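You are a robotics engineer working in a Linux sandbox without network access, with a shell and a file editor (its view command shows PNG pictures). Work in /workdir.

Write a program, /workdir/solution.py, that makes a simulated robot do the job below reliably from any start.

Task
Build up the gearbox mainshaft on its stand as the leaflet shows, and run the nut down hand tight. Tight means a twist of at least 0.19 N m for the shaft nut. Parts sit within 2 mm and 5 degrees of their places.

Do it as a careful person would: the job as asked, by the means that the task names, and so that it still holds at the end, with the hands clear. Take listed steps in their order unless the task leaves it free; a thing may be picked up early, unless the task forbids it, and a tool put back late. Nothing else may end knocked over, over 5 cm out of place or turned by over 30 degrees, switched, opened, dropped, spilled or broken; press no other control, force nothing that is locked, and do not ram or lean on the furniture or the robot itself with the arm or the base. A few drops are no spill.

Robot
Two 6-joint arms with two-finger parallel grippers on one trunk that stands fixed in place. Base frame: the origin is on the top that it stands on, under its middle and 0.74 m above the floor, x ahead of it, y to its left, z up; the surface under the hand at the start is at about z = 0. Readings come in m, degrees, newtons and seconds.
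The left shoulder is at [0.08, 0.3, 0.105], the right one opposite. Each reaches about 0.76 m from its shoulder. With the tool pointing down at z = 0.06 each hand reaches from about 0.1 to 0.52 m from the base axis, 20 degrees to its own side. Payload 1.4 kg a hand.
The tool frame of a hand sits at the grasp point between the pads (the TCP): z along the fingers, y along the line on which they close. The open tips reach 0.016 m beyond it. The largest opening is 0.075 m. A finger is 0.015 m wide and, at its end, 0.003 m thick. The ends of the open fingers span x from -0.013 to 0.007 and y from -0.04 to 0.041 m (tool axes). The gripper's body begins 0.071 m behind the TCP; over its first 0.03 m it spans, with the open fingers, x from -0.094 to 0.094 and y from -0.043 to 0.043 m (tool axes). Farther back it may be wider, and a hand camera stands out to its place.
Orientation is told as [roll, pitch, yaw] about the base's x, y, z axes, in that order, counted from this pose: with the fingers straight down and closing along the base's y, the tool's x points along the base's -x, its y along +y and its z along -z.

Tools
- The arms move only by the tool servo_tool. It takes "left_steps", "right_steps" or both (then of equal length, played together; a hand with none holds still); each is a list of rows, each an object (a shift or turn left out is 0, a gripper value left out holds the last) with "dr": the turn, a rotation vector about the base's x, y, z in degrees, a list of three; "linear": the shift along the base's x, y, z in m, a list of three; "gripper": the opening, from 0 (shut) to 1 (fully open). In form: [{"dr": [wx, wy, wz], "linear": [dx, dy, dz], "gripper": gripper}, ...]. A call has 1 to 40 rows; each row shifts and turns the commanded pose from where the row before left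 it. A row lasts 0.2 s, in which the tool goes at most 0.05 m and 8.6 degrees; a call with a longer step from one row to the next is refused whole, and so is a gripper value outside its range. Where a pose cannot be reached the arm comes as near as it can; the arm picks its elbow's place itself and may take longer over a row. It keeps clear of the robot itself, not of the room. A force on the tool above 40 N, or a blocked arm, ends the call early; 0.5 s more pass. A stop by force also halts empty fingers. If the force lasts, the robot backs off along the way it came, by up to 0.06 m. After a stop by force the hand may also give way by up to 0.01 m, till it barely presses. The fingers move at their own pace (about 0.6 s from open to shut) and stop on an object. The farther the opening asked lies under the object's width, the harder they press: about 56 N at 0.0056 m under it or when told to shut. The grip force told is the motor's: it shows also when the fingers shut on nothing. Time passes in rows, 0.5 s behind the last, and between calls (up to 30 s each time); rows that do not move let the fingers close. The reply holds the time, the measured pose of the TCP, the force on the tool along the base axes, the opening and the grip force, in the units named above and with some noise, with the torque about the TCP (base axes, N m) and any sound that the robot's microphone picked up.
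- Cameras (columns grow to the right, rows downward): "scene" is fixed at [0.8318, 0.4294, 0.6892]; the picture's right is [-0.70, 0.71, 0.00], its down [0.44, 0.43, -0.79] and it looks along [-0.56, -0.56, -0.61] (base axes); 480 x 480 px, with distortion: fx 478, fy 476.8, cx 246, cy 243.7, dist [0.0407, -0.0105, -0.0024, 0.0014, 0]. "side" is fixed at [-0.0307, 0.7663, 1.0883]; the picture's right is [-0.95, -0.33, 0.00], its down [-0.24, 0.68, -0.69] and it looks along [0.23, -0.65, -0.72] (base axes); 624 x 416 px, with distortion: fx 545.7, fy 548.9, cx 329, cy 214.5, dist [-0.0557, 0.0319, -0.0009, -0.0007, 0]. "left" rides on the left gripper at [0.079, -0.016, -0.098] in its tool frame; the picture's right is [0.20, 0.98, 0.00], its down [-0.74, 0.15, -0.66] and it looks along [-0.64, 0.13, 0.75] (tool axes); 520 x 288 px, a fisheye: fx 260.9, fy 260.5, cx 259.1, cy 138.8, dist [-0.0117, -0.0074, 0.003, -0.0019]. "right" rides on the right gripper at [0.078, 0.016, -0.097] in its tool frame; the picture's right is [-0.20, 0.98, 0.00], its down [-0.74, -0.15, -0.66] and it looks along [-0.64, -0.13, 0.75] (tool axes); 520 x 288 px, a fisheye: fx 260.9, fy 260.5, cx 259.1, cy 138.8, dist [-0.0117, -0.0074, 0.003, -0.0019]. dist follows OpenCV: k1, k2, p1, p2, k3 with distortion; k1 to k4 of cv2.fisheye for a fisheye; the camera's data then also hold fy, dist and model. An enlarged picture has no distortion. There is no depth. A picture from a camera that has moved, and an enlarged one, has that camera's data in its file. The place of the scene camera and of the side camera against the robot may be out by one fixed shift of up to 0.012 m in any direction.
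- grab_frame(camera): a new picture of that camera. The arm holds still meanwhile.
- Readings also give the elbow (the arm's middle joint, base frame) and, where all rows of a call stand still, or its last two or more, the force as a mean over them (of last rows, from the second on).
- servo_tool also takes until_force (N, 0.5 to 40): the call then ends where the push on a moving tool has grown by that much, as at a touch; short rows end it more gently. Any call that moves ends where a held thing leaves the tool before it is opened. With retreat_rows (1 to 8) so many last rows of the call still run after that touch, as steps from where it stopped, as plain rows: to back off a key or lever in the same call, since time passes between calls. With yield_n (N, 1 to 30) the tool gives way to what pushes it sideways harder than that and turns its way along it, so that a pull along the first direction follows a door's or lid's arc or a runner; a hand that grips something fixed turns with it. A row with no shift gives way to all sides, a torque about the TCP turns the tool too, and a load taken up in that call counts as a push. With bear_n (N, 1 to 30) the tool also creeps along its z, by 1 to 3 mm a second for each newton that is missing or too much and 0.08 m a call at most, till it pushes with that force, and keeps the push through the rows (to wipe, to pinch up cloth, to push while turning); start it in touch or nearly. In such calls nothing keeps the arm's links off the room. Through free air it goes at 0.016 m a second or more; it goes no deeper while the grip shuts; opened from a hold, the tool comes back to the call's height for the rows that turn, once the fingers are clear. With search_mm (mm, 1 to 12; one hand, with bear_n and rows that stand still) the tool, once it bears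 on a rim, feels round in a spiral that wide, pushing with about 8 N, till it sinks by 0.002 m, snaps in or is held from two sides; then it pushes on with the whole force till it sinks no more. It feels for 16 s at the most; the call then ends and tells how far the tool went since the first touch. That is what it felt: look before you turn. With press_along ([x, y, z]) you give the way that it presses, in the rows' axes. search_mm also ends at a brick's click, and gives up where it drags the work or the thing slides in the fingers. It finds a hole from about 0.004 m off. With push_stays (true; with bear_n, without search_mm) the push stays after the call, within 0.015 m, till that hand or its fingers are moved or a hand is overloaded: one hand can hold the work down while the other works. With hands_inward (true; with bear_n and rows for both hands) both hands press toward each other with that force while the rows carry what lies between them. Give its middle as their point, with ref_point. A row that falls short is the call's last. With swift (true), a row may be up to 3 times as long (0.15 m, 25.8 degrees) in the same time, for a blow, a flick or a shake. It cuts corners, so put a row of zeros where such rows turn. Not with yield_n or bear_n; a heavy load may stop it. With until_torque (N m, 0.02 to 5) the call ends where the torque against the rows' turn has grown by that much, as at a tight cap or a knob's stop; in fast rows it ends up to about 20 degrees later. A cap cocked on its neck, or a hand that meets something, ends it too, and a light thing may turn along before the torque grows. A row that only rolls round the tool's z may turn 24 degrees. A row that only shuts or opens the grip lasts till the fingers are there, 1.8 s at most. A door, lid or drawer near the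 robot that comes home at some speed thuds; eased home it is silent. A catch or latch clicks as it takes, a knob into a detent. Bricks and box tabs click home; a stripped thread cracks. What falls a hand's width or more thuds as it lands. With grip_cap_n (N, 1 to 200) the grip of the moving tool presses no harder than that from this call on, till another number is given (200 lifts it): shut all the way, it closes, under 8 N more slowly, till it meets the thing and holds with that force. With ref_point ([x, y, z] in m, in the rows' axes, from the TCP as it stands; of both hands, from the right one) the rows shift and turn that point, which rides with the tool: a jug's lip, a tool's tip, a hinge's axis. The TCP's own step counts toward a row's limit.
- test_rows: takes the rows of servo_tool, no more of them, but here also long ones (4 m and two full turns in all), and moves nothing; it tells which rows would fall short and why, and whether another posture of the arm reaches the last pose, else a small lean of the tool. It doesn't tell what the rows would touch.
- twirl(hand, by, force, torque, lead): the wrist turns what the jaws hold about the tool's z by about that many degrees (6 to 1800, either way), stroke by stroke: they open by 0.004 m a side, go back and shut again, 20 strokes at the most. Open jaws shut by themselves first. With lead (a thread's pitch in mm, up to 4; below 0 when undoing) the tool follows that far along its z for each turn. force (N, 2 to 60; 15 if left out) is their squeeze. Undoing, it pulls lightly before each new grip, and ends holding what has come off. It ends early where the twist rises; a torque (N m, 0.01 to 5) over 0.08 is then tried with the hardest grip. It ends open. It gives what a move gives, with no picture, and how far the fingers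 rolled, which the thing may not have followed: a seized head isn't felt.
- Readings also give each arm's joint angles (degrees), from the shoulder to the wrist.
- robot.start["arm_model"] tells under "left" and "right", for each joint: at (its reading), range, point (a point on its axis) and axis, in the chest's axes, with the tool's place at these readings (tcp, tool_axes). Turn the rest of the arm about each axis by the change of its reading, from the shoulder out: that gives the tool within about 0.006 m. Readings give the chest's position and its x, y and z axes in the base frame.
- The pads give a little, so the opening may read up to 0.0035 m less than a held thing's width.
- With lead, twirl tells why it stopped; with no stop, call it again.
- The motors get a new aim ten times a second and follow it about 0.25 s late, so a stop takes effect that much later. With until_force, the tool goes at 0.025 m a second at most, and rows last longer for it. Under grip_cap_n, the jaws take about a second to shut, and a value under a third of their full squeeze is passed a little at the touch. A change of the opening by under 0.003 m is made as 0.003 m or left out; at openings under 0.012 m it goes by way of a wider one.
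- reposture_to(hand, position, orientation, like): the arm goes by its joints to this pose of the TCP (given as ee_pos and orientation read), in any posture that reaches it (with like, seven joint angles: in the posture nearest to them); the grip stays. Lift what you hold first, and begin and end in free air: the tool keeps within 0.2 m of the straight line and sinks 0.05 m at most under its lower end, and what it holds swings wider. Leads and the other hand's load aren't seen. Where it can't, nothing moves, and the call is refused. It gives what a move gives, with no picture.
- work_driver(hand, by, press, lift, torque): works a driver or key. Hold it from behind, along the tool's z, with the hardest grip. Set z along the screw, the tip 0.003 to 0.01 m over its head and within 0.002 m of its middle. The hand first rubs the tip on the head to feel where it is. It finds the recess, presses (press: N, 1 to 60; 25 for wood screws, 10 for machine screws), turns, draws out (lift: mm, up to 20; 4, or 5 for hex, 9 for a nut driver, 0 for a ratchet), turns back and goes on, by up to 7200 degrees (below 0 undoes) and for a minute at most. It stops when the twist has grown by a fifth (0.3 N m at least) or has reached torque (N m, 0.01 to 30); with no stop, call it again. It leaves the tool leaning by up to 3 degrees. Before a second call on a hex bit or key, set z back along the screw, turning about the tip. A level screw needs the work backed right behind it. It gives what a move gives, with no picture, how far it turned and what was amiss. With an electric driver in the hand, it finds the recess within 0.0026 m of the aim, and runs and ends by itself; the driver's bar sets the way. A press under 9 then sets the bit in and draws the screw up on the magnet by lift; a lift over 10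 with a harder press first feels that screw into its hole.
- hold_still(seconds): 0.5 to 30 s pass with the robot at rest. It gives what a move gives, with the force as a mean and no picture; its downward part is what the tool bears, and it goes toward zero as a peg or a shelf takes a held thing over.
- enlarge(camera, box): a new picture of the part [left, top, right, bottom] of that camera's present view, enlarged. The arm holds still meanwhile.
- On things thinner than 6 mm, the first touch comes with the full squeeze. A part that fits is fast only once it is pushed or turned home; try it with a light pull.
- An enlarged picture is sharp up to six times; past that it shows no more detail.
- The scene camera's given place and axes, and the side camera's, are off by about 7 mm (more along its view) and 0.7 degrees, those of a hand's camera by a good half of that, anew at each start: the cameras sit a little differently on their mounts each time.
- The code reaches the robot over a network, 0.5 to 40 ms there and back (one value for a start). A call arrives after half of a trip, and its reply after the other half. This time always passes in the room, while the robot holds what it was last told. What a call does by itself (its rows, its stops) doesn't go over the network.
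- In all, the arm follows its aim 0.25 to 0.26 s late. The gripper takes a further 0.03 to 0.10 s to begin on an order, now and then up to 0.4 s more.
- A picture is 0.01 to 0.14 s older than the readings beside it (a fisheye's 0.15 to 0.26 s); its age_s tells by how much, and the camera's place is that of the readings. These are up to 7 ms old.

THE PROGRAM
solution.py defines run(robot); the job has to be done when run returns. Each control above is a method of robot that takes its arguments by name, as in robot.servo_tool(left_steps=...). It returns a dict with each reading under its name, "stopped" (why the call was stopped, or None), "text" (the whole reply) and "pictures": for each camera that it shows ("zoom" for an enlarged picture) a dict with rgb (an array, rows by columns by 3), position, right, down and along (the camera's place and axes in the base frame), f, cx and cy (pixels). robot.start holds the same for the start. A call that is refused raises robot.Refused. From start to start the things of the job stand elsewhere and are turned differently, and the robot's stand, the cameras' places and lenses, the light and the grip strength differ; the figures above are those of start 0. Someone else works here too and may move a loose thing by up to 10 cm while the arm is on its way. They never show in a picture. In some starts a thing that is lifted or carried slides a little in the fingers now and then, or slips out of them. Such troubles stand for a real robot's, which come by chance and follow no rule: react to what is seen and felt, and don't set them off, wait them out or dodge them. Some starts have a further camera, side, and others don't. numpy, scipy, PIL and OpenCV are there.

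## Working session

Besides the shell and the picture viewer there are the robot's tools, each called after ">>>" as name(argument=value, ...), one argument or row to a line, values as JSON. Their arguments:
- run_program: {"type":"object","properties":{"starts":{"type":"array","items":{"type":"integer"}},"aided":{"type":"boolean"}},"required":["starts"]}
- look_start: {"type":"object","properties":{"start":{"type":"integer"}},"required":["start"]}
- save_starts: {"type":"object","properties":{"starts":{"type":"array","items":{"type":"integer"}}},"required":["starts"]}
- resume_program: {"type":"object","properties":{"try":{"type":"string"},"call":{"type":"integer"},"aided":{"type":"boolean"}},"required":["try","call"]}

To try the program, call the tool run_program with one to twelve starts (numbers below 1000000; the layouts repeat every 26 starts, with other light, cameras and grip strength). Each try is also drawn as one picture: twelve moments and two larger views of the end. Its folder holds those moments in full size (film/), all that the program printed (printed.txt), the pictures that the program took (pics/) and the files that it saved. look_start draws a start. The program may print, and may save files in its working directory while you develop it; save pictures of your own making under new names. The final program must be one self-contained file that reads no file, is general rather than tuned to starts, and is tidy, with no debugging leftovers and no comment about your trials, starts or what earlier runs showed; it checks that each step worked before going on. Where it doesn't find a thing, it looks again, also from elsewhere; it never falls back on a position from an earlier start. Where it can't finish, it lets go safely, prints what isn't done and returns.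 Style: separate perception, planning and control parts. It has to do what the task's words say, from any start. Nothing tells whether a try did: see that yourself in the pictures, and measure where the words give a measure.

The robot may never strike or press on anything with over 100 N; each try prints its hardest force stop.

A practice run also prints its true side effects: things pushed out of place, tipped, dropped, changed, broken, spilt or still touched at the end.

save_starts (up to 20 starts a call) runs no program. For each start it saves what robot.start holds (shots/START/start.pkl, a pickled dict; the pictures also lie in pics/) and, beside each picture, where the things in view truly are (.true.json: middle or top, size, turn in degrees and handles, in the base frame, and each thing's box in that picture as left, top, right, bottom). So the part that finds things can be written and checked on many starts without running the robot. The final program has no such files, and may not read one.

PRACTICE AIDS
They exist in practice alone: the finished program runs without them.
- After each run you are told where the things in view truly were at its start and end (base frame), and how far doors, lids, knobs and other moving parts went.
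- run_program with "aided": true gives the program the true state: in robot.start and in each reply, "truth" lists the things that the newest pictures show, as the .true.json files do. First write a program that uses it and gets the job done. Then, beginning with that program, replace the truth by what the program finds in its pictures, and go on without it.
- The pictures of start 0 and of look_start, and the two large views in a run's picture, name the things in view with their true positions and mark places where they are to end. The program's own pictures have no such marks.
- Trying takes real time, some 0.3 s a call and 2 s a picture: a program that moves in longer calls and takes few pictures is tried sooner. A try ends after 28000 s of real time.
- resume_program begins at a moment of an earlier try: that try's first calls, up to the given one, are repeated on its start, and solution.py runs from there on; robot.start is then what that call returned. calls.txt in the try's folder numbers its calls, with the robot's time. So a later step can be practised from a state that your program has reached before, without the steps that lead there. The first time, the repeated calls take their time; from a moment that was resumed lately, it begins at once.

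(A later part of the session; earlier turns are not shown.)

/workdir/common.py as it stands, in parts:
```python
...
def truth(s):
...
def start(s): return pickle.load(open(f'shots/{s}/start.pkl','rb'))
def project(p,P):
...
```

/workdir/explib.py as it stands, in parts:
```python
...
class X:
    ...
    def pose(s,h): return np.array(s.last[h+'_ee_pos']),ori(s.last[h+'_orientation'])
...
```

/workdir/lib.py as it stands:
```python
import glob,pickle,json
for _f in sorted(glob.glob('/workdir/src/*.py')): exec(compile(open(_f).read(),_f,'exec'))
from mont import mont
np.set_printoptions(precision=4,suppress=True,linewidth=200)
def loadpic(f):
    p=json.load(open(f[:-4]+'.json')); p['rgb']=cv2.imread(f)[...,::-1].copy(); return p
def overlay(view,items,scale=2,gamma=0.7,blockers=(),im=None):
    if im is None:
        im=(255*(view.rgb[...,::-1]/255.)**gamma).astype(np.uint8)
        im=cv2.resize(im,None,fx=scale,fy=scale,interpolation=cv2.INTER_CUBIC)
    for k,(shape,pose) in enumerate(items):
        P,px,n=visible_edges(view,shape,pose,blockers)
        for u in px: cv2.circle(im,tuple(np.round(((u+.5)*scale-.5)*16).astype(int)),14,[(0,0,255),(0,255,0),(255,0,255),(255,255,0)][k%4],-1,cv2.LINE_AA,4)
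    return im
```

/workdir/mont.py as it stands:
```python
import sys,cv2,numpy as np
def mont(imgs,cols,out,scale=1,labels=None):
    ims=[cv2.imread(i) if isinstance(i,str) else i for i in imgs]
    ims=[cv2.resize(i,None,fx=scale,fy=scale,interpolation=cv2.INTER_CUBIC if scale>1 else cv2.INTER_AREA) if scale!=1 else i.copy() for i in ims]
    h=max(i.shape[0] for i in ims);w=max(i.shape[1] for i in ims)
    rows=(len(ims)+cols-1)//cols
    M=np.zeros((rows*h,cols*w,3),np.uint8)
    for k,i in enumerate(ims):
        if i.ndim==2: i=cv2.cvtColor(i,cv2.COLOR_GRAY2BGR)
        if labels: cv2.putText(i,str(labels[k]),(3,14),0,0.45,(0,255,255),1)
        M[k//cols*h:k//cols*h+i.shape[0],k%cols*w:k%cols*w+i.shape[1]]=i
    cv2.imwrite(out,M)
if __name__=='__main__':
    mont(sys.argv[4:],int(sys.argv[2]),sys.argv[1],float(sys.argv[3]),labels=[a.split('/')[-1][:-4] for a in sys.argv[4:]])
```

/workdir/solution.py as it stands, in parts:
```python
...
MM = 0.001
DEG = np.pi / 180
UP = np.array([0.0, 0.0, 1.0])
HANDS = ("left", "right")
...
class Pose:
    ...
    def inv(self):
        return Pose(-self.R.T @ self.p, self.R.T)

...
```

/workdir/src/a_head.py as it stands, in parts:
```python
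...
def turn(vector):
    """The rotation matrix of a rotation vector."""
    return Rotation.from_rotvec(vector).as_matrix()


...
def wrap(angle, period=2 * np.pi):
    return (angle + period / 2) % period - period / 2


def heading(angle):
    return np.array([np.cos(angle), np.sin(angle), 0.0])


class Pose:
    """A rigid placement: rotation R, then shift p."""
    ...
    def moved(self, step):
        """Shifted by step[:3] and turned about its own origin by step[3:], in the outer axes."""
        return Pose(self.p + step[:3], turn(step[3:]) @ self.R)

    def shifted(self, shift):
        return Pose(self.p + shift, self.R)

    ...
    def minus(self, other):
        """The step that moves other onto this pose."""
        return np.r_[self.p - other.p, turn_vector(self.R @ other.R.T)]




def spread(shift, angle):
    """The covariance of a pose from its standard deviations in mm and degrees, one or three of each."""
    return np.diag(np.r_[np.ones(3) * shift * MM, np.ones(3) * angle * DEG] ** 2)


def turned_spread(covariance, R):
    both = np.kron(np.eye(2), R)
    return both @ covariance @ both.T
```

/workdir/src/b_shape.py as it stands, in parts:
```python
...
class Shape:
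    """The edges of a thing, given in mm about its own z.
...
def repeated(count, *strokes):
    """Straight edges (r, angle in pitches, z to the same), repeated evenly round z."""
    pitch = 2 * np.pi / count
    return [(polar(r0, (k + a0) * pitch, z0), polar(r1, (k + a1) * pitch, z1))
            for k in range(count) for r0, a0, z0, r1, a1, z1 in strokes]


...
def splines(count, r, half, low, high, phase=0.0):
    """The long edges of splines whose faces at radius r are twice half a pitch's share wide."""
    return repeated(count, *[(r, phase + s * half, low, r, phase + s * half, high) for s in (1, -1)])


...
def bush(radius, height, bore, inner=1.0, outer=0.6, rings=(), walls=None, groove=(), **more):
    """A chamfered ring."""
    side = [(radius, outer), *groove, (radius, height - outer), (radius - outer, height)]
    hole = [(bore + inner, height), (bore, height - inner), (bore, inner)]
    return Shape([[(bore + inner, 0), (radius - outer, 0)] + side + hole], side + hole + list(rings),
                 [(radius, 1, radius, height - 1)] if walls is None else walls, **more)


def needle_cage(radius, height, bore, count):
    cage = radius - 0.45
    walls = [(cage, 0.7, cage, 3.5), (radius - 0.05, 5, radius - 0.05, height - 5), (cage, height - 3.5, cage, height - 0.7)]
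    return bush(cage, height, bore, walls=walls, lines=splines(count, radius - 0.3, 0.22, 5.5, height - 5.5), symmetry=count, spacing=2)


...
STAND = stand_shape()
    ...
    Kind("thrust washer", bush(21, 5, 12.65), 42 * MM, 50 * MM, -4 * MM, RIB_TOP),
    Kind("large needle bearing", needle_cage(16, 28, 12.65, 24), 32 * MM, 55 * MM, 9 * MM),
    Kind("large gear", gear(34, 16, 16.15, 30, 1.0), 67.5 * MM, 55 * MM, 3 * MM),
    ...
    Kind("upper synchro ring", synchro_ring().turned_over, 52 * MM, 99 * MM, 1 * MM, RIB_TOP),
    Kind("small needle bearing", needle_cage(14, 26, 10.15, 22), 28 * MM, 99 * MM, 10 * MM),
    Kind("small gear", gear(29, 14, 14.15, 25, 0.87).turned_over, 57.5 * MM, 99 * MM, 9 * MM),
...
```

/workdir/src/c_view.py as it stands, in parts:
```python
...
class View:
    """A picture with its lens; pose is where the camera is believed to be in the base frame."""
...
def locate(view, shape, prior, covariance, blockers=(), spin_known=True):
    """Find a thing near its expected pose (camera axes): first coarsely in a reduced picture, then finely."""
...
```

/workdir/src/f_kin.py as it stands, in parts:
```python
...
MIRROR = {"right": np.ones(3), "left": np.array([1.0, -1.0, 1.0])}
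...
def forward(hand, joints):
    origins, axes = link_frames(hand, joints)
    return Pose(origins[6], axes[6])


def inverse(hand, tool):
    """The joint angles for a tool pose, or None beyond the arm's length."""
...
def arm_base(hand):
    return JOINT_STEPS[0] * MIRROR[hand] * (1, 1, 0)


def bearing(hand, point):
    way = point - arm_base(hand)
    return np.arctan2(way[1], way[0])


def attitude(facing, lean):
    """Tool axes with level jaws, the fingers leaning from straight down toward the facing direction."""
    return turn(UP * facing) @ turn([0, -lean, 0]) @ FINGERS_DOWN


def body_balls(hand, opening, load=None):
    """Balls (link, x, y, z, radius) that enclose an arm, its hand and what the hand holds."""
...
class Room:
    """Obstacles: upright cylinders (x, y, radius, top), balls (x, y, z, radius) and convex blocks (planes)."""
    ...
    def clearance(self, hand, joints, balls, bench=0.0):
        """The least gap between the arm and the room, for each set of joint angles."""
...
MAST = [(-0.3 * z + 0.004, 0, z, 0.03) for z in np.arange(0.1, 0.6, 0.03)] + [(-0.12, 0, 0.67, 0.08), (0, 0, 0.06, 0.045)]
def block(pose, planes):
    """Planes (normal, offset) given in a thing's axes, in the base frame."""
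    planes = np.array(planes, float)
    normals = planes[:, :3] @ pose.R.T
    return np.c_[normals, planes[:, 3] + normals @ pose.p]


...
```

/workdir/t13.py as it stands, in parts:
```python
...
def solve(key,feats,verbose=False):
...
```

View /workdir/v/a.png

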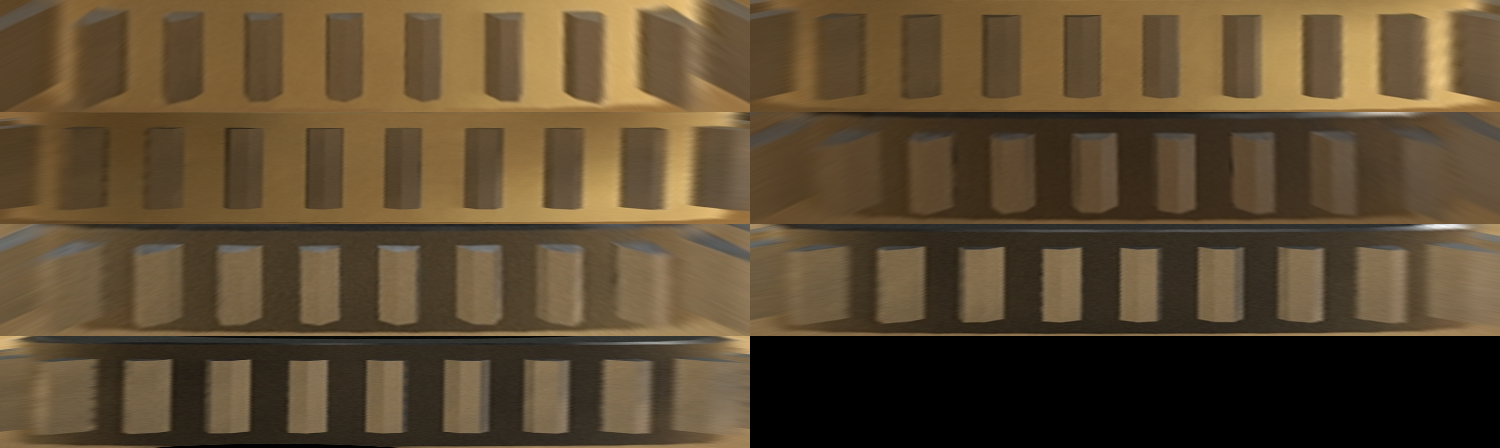

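```bash
cd /workdir && python3 - <<'EOF'
s=open('/workdir/src/b_shape.py').read()
s=s.replace("def needle_cage(radius, height, bore, count):","def needle_cage(radius, height, bore):")
s=s.replace("return bush(cage, height, bore, walls=walls, lines=splines(count, radius - 0.3, 0.22, 5.5, height - 5.5), symmetry=count, spacing=2)","return bush(cage, height, bore, walls=walls)")
s=s.replace("needle_cage(16, 28, 12.65, 24)","needle_cage(16, 28, 12.65)").replace("needle_cage(14, 26, 10.15, 22)","needle_cage(14, 26, 10.15)")
s+='''HUB_BORE = Shape(HUB.shape.profiles, spacing=1, lines=splines(6, 10.45, 0.217, 2.5, 13, 0.5) + repeated(
    6, *[(10.45, 0.283, z, 10.45, 0.717, z) for z in (2, 13.5)], (10.45, 0.283, 13.5, 12.5, 0.316, 13.5), (10.45, 0.717, 13.5, 12.5, 0.684, 13.5)))
'''
open('/workdir/src/b_shape.py','w').write(s)
EOF
cat > src/g_calib.py <<'EOF'
# ======================================================================================
# Perception: where the hands, the cameras and the stand truly are
# ======================================================================================
class Calibration:
    """A Kalman filter for the errors of both arms and of the fixed cameras, and for the stand's place.

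    An arm's state is its joints' offsets, a step of its base and a step of its tool; a fixed camera's is a step of its pose.
    """
    PARTS = {"left": slice(0, 18), "right": slice(18, 36), "scene": slice(36, 42), "side": slice(42, 48), "stand": slice(48, 51)}
    BACKLASH = np.array([0.11, 0.07, 0.03, 0.04, 0.05, 0.07]) * DEG
    NOISE = spread(0.7, 0.2)

    def __init__(self):
        self.x = np.zeros(51)
        arm = np.r_[np.array([0.5, 0.6, 0.6, 3, 1.2, 3]) * DEG, np.array([15, 10, 8]) * MM, np.array([0.6, 1, 0.8]) * DEG,
                    np.array([0.7, 0.7, 1.2]) * MM, np.full(3, 0.2 * DEG)]
        fixed = np.r_[np.full(3, 9 * MM), np.full(3, 0.6 * DEG)]
        self.P = np.diag(np.r_[arm, arm, fixed, fixed, 1, 1, 1] ** 2)
        for hand in HANDS:
            self.x[self.PARTS[hand]][[1, 2, 10, 14]] = 0.4 * DEG, 0.3 * DEG, -0.9 * DEG, -1.0 * MM
            for azimuth, r, z in ((0, 0.33, 0.1), (0.9, 0.3, 0.06), (-0.4, 0.25, 0.06), (0.4, 0.42, 0.06)):
                azimuth *= MIRROR[hand][1]
                read = Pose(arm_base(hand) + heading(azimuth) * r + UP * z, attitude(azimuth, 0))
                joints = inverse(hand, read)
                self.update(lambda x: self.tool(hand, joints, x).minus(read)[:3], np.eye(3) * (8 * MM) ** 2)

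    def tool(self, hand, joints, x=None):
        """The true tool pose at these read joint angles."""
        x = (self.x if x is None else x)[self.PARTS[hand]]
        base = Pose(arm_base(hand))
        return base.moved(x[6:12]) @ base.inv @ forward(hand, joints + x[:6]) @ Pose().moved(x[12:])

    def joints(self, hand, tool):
        """The joint angles to be read at this true tool pose, or None."""
        x, base = self.x[self.PARTS[hand]], Pose(arm_base(hand))
        joints = inverse(hand, base @ base.moved(x[6:12]).inv @ tool @ Pose().moved(x[12:]).inv)
        return None if joints is None else joints - x[:6]

    def fixed_camera(self, name, given, x=None):
        return given.moved((self.x if x is None else x)[self.PARTS[name]])

    def stand(self, x=None):
        x, y, yaw = (self.x if x is None else x)[self.PARTS["stand"]]
        return Pose((x, y, 0), turn(UP * yaw))

    def guess_stand(self, pose):
        part = self.PARTS["stand"]
        self.x[part] = *pose.p[:2], pose.yaw
        self.P[part], self.P[:, part] = 0, 0
        self.P[part, part] = np.diag([25 * MM, 25 * MM, 5 * DEG]) ** 2

    def linear(self, miss):
        """A function of the state, and its slopes."""
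        here = miss(self.x)
        return here, np.array([miss(self.x + 1e-5 * e) - here for e in np.eye(len(self.x))]).T / 1e-5

    def doubt(self, miss):
        slopes = self.linear(miss)[1]
        return slopes @ self.P @ slopes.T

    def update(self, miss, noise):
        """Learn that miss(state) is zero but for the noise; what is far off counts for less."""
        here, slopes = self.linear(miss)
        known = slopes @ self.P @ slopes.T
        surprise = here @ np.linalg.solve(known + noise, here)
        gain = self.P @ slopes.T @ np.linalg.inv(known + noise * max(1, surprise / 12) ** 2)
        self.x = self.x - gain @ here
        self.P = self.P - gain @ slopes @ self.P
        self.P = (self.P + self.P.T) / 2
        return surprise
EOF
cat > t24.py <<'EOF'
from bundle import *
from common import truth,start
def bench_picture(view,z,res,x=(0.0,0.72),y=(-0.68,0.68)):
    X,Y=np.meshgrid(np.arange(*x,res),np.arange(*y,res),indexing='ij'); P=np.stack([X,Y,z+0*X],-1)
    return cv2.remap(view.rgb,view.project(P).astype(np.float32),None,cv2.INTER_LINEAR),P
S={}; ims=[]
for s in range(26):
    st=start(s); res=[]
    for c in('scene','side'):
        if c not in st['pictures']: continue
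        v=View(st['pictures'][c]); im,P=bench_picture(v,.01,.004,(.1,.55),(-.45,.45)); im=im.astype(np.float32)
        blue=(im[...,2]>1.3*im[...,0]+4).astype(np.float32); k=np.hypot(*np.mgrid[-26:27,-26:27])*4
        ker=((k<60)&(k>25))/((k<60)&(k>25)).sum()-((k>88)&(k<104))/((k>88)&(k<104)).sum()
        sc=cv2.filter2D(blue,-1,ker.astype(np.float32),borderType=cv2.BORDER_CONSTANT); i=np.unravel_index(sc.argmax(),sc.shape)
        f=locate(v,STAND,v.pose.inv@Pose(P[i]*(1,1,0)),turned_spread(spread([15,15,10],.8),v.pose.R.T),(),False); W=v.pose@f.pose
        res.append((round(float(sc.max()),2),round(f.score,2),W.p.round(3),round(wrap(W.yaw,np.pi/2)/DEG)))
    b=max(res,key=lambda r:r[1]); S[s]=b[2]*(1,1,0); print(s,*res)
pickle.dump(S,open('stands.pkl','wb'))
EOF
time python3 t24.py | sed 's/array//g'
```

```text
0 (0.88, 0.47, ([ 0.317, -0.209,  0.009]), 0) (0.84, 0.53, ([ 0.296, -0.192,  0.016]), 0)
1 (0.85, 0.39, ([0.301, 0.005, 0.006]), 0) (0.84, 0.56, ([0.308, 0.007, 0.018]), 0)
2 (0.85, 0.51, ([ 0.29 , -0.187,  0.007]), 0) (0.87, 0.47, ([ 0.287, -0.2  ,  0.011]), 0)
3 (0.81, 0.52, ([ 0.303, -0.073,  0.004]), 0) (0.85, 0.53, ([ 0.301, -0.095,  0.017]), 0)
4 (0.85, 0.49, ([ 0.309, -0.107,  0.018]), 0) (0.38, 0.22, ([ 0.288, -0.088,  0.007]), 1)
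5 (0.52, 0.23, ([ 0.306, -0.187,  0.002]), -2) (0.87, 0.51, ([ 0.312, -0.204,  0.006]), 0)
6 (0.86, 0.52, ([ 0.298, -0.082,  0.011]), 0) (0.86, 0.53, ([ 0.296, -0.087,  0.011]), 0)
7 (0.84, 0.54, ([ 0.308, -0.087,  0.017]), 0) (0.83, 0.53, ([ 0.299, -0.087,  0.021]), 0)
8 (0.87, 0.46, ([ 0.305, -0.086,  0.013]), -1) (0.85, 0.54, ([ 0.299, -0.105,  0.016]), 0)
9 (0.87, 0.61, ([ 0.31 , -0.094,  0.007]), 0) (0.86, 0.53, ([ 0.301, -0.093,  0.016]), 0)
10 (0.86, 0.5, ([ 0.307, -0.062, -0.   ]), -1) (0.85, 0.48, ([ 0.294, -0.04 ,  0.017]), 0)
11 (0.13, 0.08, ([ 0.352, -0.013, -0.013]), -5) (0.86, 0.47, ([ 0.295, -0.097,  0.013]), 0)
12 (0.24, 0.21, ([ 0.321, -0.166, -0.002]), 19) (0.8, 0.53, ([ 0.303, -0.197,  0.017]), 0)
13 (0.86, 0.51, ([ 0.315, -0.21 ,  0.016]), 0) (0.86, 0.54, ([ 0.298, -0.212,  0.019]), 0)
14 (0.86, 0.53, ([ 0.294, -0.094,  0.013]), -1) (0.8, 0.51, ([ 0.304, -0.101,  0.012]), 0)
15 (0.86, 0.46, ([0.35 , 0.131, 0.018]), -45) (0.25, 0.27, ([0.351, 0.122, 0.004]), 45)
16 (0.85, 0.55, ([ 0.315, -0.095,  0.014]), 0) (0.85, 0.54, ([ 0.308, -0.1  ,  0.025]), 0)
17 (0.85, 0.58, ([ 0.303, -0.199,  0.013]), 0) (0.86, 0.6, ([ 0.295, -0.208,  0.011]), 0)
18 (0.9, 0.42, ([ 0.312, -0.147,  0.012]), -1) (0.88, 0.4, ([ 0.293, -0.146,  0.017]), 0)
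19 (0.33, 0.18, ([ 0.319,  0.083, -0.012]), -15) (0.84, 0.43, ([0.302, 0.096, 0.027]), 1)
20 (0.87, 0.56, ([ 0.304, -0.101,  0.015]), -1) (0.87, 0.48, ([ 0.299, -0.091,  0.017]), -1)
21 (0.85, 0.57, ([ 0.299, -0.095,  0.015]), 0) (0.86, 0.49, ([ 0.294, -0.087,  0.018]), 0)
22 (0.86, 0.59, ([ 0.25 , -0.1  ,  0.013]), 0) (0.86, 0.48, ([ 0.258, -0.095,  0.021]), 0)
23 (0.03, 0.17, ([ 0.182, -0.009, -0.011]), 0) (0.0, 0.22, ([ 0.073, -0.4  ,  0.005]), -37)
24 (0.68, 0.56, ([ 0.295, -0.136,  0.017]), 0) (0.87, 0.46, ([ 0.298, -0.147,  0.018]), 0)
25 (0.86, 0.56, ([ 0.301, -0.19 ,  0.008]), 0) (0.79, 0.41, ([ 0.288, -0.21 ,  0.021]), 0)
real	0m9.056s
user	0m9.046s
sys	0m0.329s
```

```bash
cd /workdir && python3 mont.py v/a.png 3 0.85 shots/23/pics/000_scene.png shots/23/pics/000_side.png shots/23/pics/000_left.png shots/15/pics/000_scene.png shots/22/pics/000_side.png shots/23/pics/000_right.png
```

```text
(no output)
```

View /workdir/v/a.png

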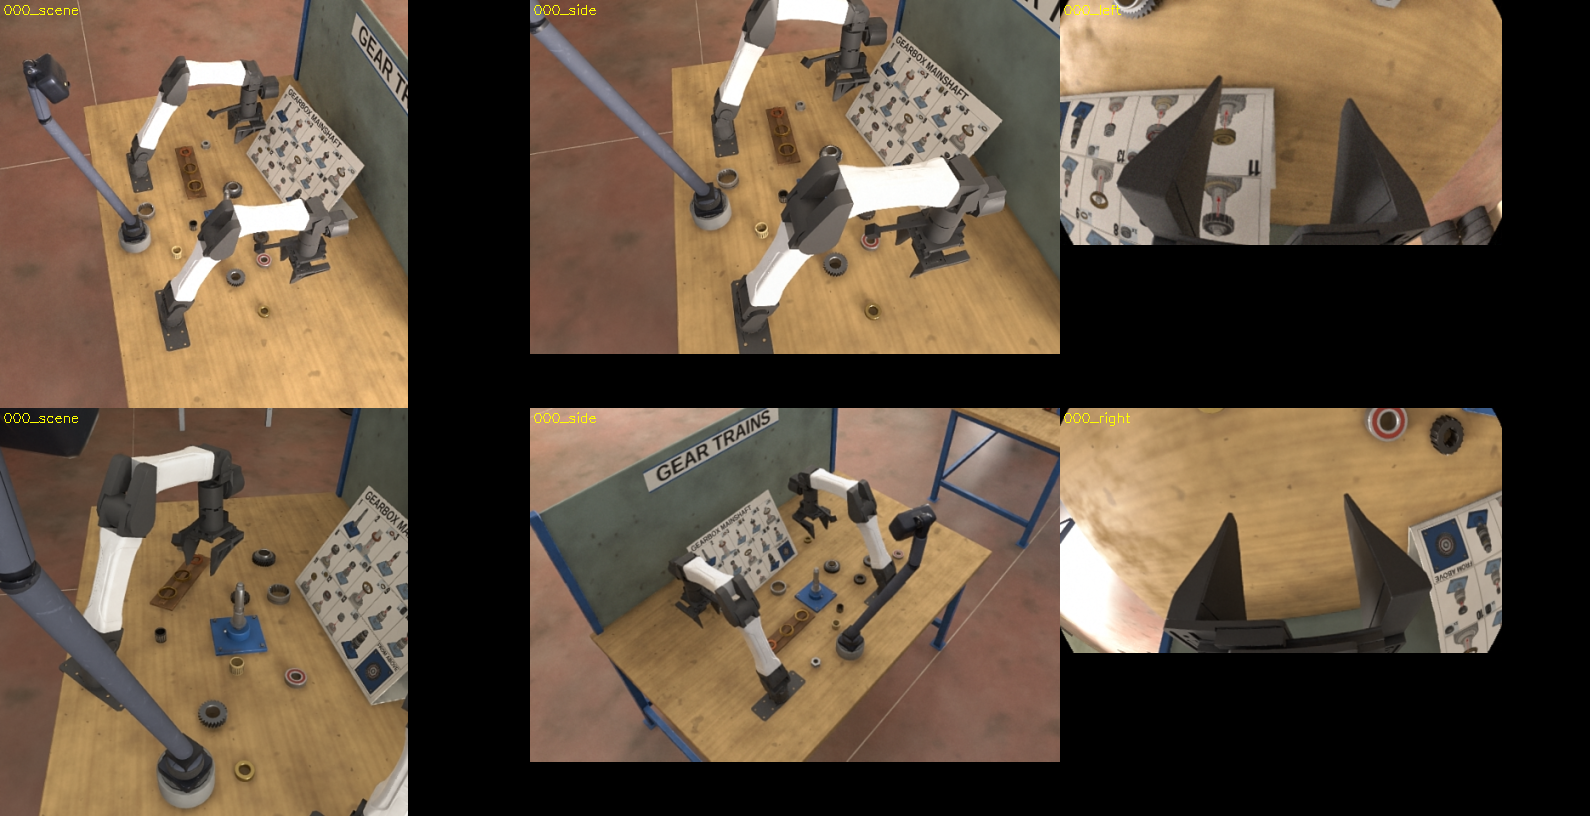

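```bash
cd /workdir && cat > t25.py <<'EOF'
from bundle import *
from common import truth
S=pickle.load(open('stands.pkl','rb')); S[23]=np.array([.3,-.1,0])
NAME={'synchro ring down':LOWER_RING,'synchro ring up':UPPER_RING,**{k.name:k for k in KINDS}}
def grasp(kind,p,facing,lean): return Pose(p+UP*(kind.tips+.0165)-heading(facing)*.0085*np.sin(lean),attitude(facing,lean))
LEANS=np.arange(0,46,5)*DEG
for s in range(26):
    T=truth(s)
    for k in (s+26,):
        if k<40: T={**truth(k),**T}
    lf=T['leaflet']; LP=Pose([*lf['centre'][:2],0],turn(UP*lf['yaw']*DEG)); leaf=block(LP,[(1,0,0,.21),(-1,0,0,.21),(0,1,0,.1),(0,0,1,.267),(0,-.875,.484,.0844)])
    st=S[s]; things={NAME[n]:t for n,t in T.items() if n in NAME}
    ins={}
    for h in HANDS:
        b=body_balls(h,.07); room=Room([],MAST,[leaf]); ins[h]={}
        for L in LEANS:
            best=-1
            for f in bearing(h,st)+np.arange(-60,61,10)*DEG:
                qs=[inverse(h,Pose(st+UP*z,attitude(f,L))) for z in(.085,.2)]
                r=min(map(joint_room,qs))
                if r>6*DEG and room.clearance(h,np.array(qs),b).min()>.012: best=max(best,r)
            if best>0: ins[h][round(L/DEG)]=best
    line=[]
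    for K in KINDS:
        if K not in things: line.append(K.name[:9]+'?'); continue
        p=np.r_[things[K]['centre'][:2],K.rest]; ok={}
        cyl=[(*t['centre'][:2],k.shape.radius,k.rest+k.height) for k,t in things.items() if k is not K]+[(*st[:2],.035,.16)]+[(*arm_base(h)[:2],.05,.02) for h in HANDS]
        room=Room(cyl,MAST,[leaf,block(Pose(st,turn(UP*(np.pi/4 if s==15 else 0))),[(1,0,0,.06),(-1,0,0,.06),(0,1,0,.06),(0,-1,0,.06),(0,0,1,.015)])])
        for h in HANDS:
            b=body_balls(h,min(K.width+.016,.075)); ok[h]=set()
            for L in LEANS[:9]:
                for f in bearing(h,p)+np.arange(-90,91,10)*DEG:
                    if K.rest and abs(wrap(f-T['parts board']['yaw']*DEG,np.pi))>50*DEG: continue
                    G=grasp(K,p,f,L); qs=[inverse(h,G.shifted(-G.axis*d)) for d in(0,.05)]
                    if min(map(joint_room,qs))<6*DEG: continue
                    qs=np.array(qs)
                    if room.clearance(h,qs,b[:14],-1).min()>0 and room.clearance(h,qs,b[14:]).min()>.006: ok[h].add(round(L/DEG)); break
        direct=[(h[0],max(ok[h]&set(ins[h]))) for h in HANDS if ok[h]&set(ins[h])]
        if not direct: line.append('%s(%s r=%.2f)'%(K.name,'+'.join(h[0] for h in HANDS if ok[h]) or 'NONE',min(np.linalg.norm(p-arm_base(h)) for h in HANDS)))
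        elif max(d[1] for d in direct)<25: line.append('[%s %s]'%(K.name,direct))
    print(s,st[:2].round(2),{h[0]:(min(v),max(v)) if v else None for h,v in ins.items()},*line)
EOF
time python3 t25.py
```

```text
0 [ 0.3  -0.19] {'l': (45, 45), 'r': (15, 45)} large gear(l r=0.41) ball bearing(l+r r=0.11)
1 [0.31 0.01] {'l': (20, 45), 'r': (20, 45)}
2 [ 0.29 -0.19] {'l': (40, 45), 'r': (15, 45)}
3 [ 0.3 -0.1] {'l': (25, 45), 'r': (15, 45)}
4 [ 0.31 -0.11] {'l': (30, 45), 'r': (15, 45)}
5 [ 0.31 -0.2 ] {'l': (45, 45), 'r': (15, 45)} small needle bearing(l+r r=0.10)
6 [ 0.3  -0.09] {'l': (25, 45), 'r': (15, 45)}
7 [ 0.31 -0.09] {'l': (25, 45), 'r': (15, 45)}
8 [ 0.3 -0.1] {'l': (30, 45), 'r': (15, 45)} large needle bearing(r r=0.09)
9 [ 0.31 -0.09] {'l': (30, 45), 'r': (15, 45)}
10 [ 0.31 -0.06] {'l': (25, 45), 'r': (15, 45)}
11 [ 0.3 -0.1] {'l': (25, 45), 'r': (15, 45)}
12 [ 0.3 -0.2] {'l': (45, 45), 'r': (15, 45)}
13 [ 0.3  -0.21] {'l': (45, 45), 'r': (15, 45)} small needle bearing(l+r r=0.10)
14 [ 0.29 -0.09] {'l': (25, 45), 'r': (15, 45)}
15 [0.35 0.13] {'l': (15, 45), 'r': (40, 45)}
16 [ 0.32 -0.1 ] {'l': (30, 45), 'r': (15, 45)}Traceback (most recent call last):
  File "/workdir/t25.py", line 11, in <module>
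    lf=T['leaflet']; LP=Pose([*lf['centre'][:2],0],turn(UP*lf['yaw']*DEG)); leaf=block(LP,[(1,0,0,.21),(-1,0,0,.21),(0,1,0,.1),(0,0,1,.267),(0,-.875,.484,.0844)])
       ~^^^^^^^^^^^
KeyError: 'leaflet'

real	0m4.109s
user	0m4.215s
sys	0m0.044s
```

```bash
cd /workdir && sed -i "s/    lf=T\['leaflet'\]; LP/    lf=T.get('leaflet',dict(centre=[.62,0,0],yaw=-90)); LP/; s/if K.rest and abs/if K.rest and 'parts board' in T and abs/" t25.py && python3 t25.py | tail -9; python3 - <<'EOF'
import sys; sys.path.insert(0,'/workdir')
from common import *
for s in (0,26,5,31,1,27):
    T=truth(s); print(s,[(n[:8],t['centre'][:2]) for n,t in sorted(T.items())][:5])
EOF
```

```text
17 [ 0.3  -0.21] {'l': (45, 45), 'r': (15, 45)}
18 [ 0.31 -0.15] {'l': (35, 45), 'r': (15, 45)}
19 [0.3 0.1] {'l': (15, 45), 'r': (25, 45)}
20 [ 0.3 -0.1] {'l': (30, 45), 'r': (15, 45)}
21 [ 0.3 -0.1] {'l': (25, 45), 'r': (15, 45)}
22 [ 0.25 -0.1 ] {'l': (25, 45), 'r': (15, 45)}
23 [ 0.3 -0.1] {'l': (30, 45), 'r': (15, 45)} [synchro hub [('r', 15)]]
24 [ 0.3  -0.14] {'l': (35, 45), 'r': (15, 45)}
25 [ 0.3  -0.19] {'l': (45, 45), 'r': (15, 45)}
0 [('ball bea', [0.167, -0.312]), ('large ge', [0.467, 0.248]), ('large ne', [0.383, -0.3]), ('leaflet', [0.61, -0.203]), ('parts bo', [0.24, 0.007])]
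26 [('ball bea', [0.167, -0.312]), ('large ge', [0.467, 0.248]), ('large ne', [0.383, -0.3]), ('leaflet', [0.61, -0.203]), ('parts bo', [0.24, 0.007])]
5 [('ball bea', [0.296, -0.605]), ('large ge', [0.351, -0.029]), ('large ne', [0.281, -0.338]), ('leaflet', [0.607, -0.19]), ('parts bo', [0.115, -0.005])]
31 [('ball bea', [0.296, -0.605]), ('large ge', [0.351, -0.029]), ('large ne', [0.281, -0.338]), ('leaflet', [0.607, -0.19]), ('parts bo', [0.115, -0.005])]
1 [('ball bea', [0.164, -0.206]), ('large ge', [0.13, -0.001]), ('large ne', [0.097, -0.115]), ('leaflet', [0.552, 0.095]), ('parts bo', [0.209, 0.195])]
27 [('ball bea', [0.164, -0.206]), ('large ge', [0.13, -0.001]), ('large ne', [0.097, -0.115]), ('leaflet', [0.552, 0.095]), ('parts bo', [0.209, 0.195])]
```

```bash
cd /workdir && sed -n 14,40p runs/009_start3/calls.txt | cut -c1-150; cat runs/009_start3/pics/$(ls runs/009_start3/pics | grep zoom.json | sed -n 3p) | tr -d ' \n' | cut -c1-600
```

```text
14 15.0 s servo_tool
15 15.7 s servo_tool
16 16.5 s servo_tool
17 17.2 s servo_tool
18 17.2 s grab_frame
19 17.2 s enlarge
20 17.3 s test_rows
21 19.2 s servo_tool
22 19.9 s servo_tool
23 20.6 s servo_tool
24 21.4 s servo_tool
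25 22.1 s servo_tool
26 22.9 s servo_tool
27 23.7 s servo_tool
28 23.7 s grab_frame
29 23.7 s enlarge
30 23.7 s test_rows
31 26.2 s servo_tool
32 27.0 s servo_tool
33 27.7 s servo_tool
34 28.4 s servo_tool
35 29.2 s servo_tool
36 29.2 s grab_frame
37 29.2 s enlarge
38 29.2 s test_rows
39 30.8 s servo_tool
40 31.5 s servo_tool
{"position":[0.1042,-0.0579,0.1548],"right":[0.043,0.9968,0.0672],"down":[0.3335,-0.0777,0.9395],"along":[0.9417,-0.0179,-0.3358],"f":434.9,"cx":355.8,"cy":294.8,"age_s":0.236}
```

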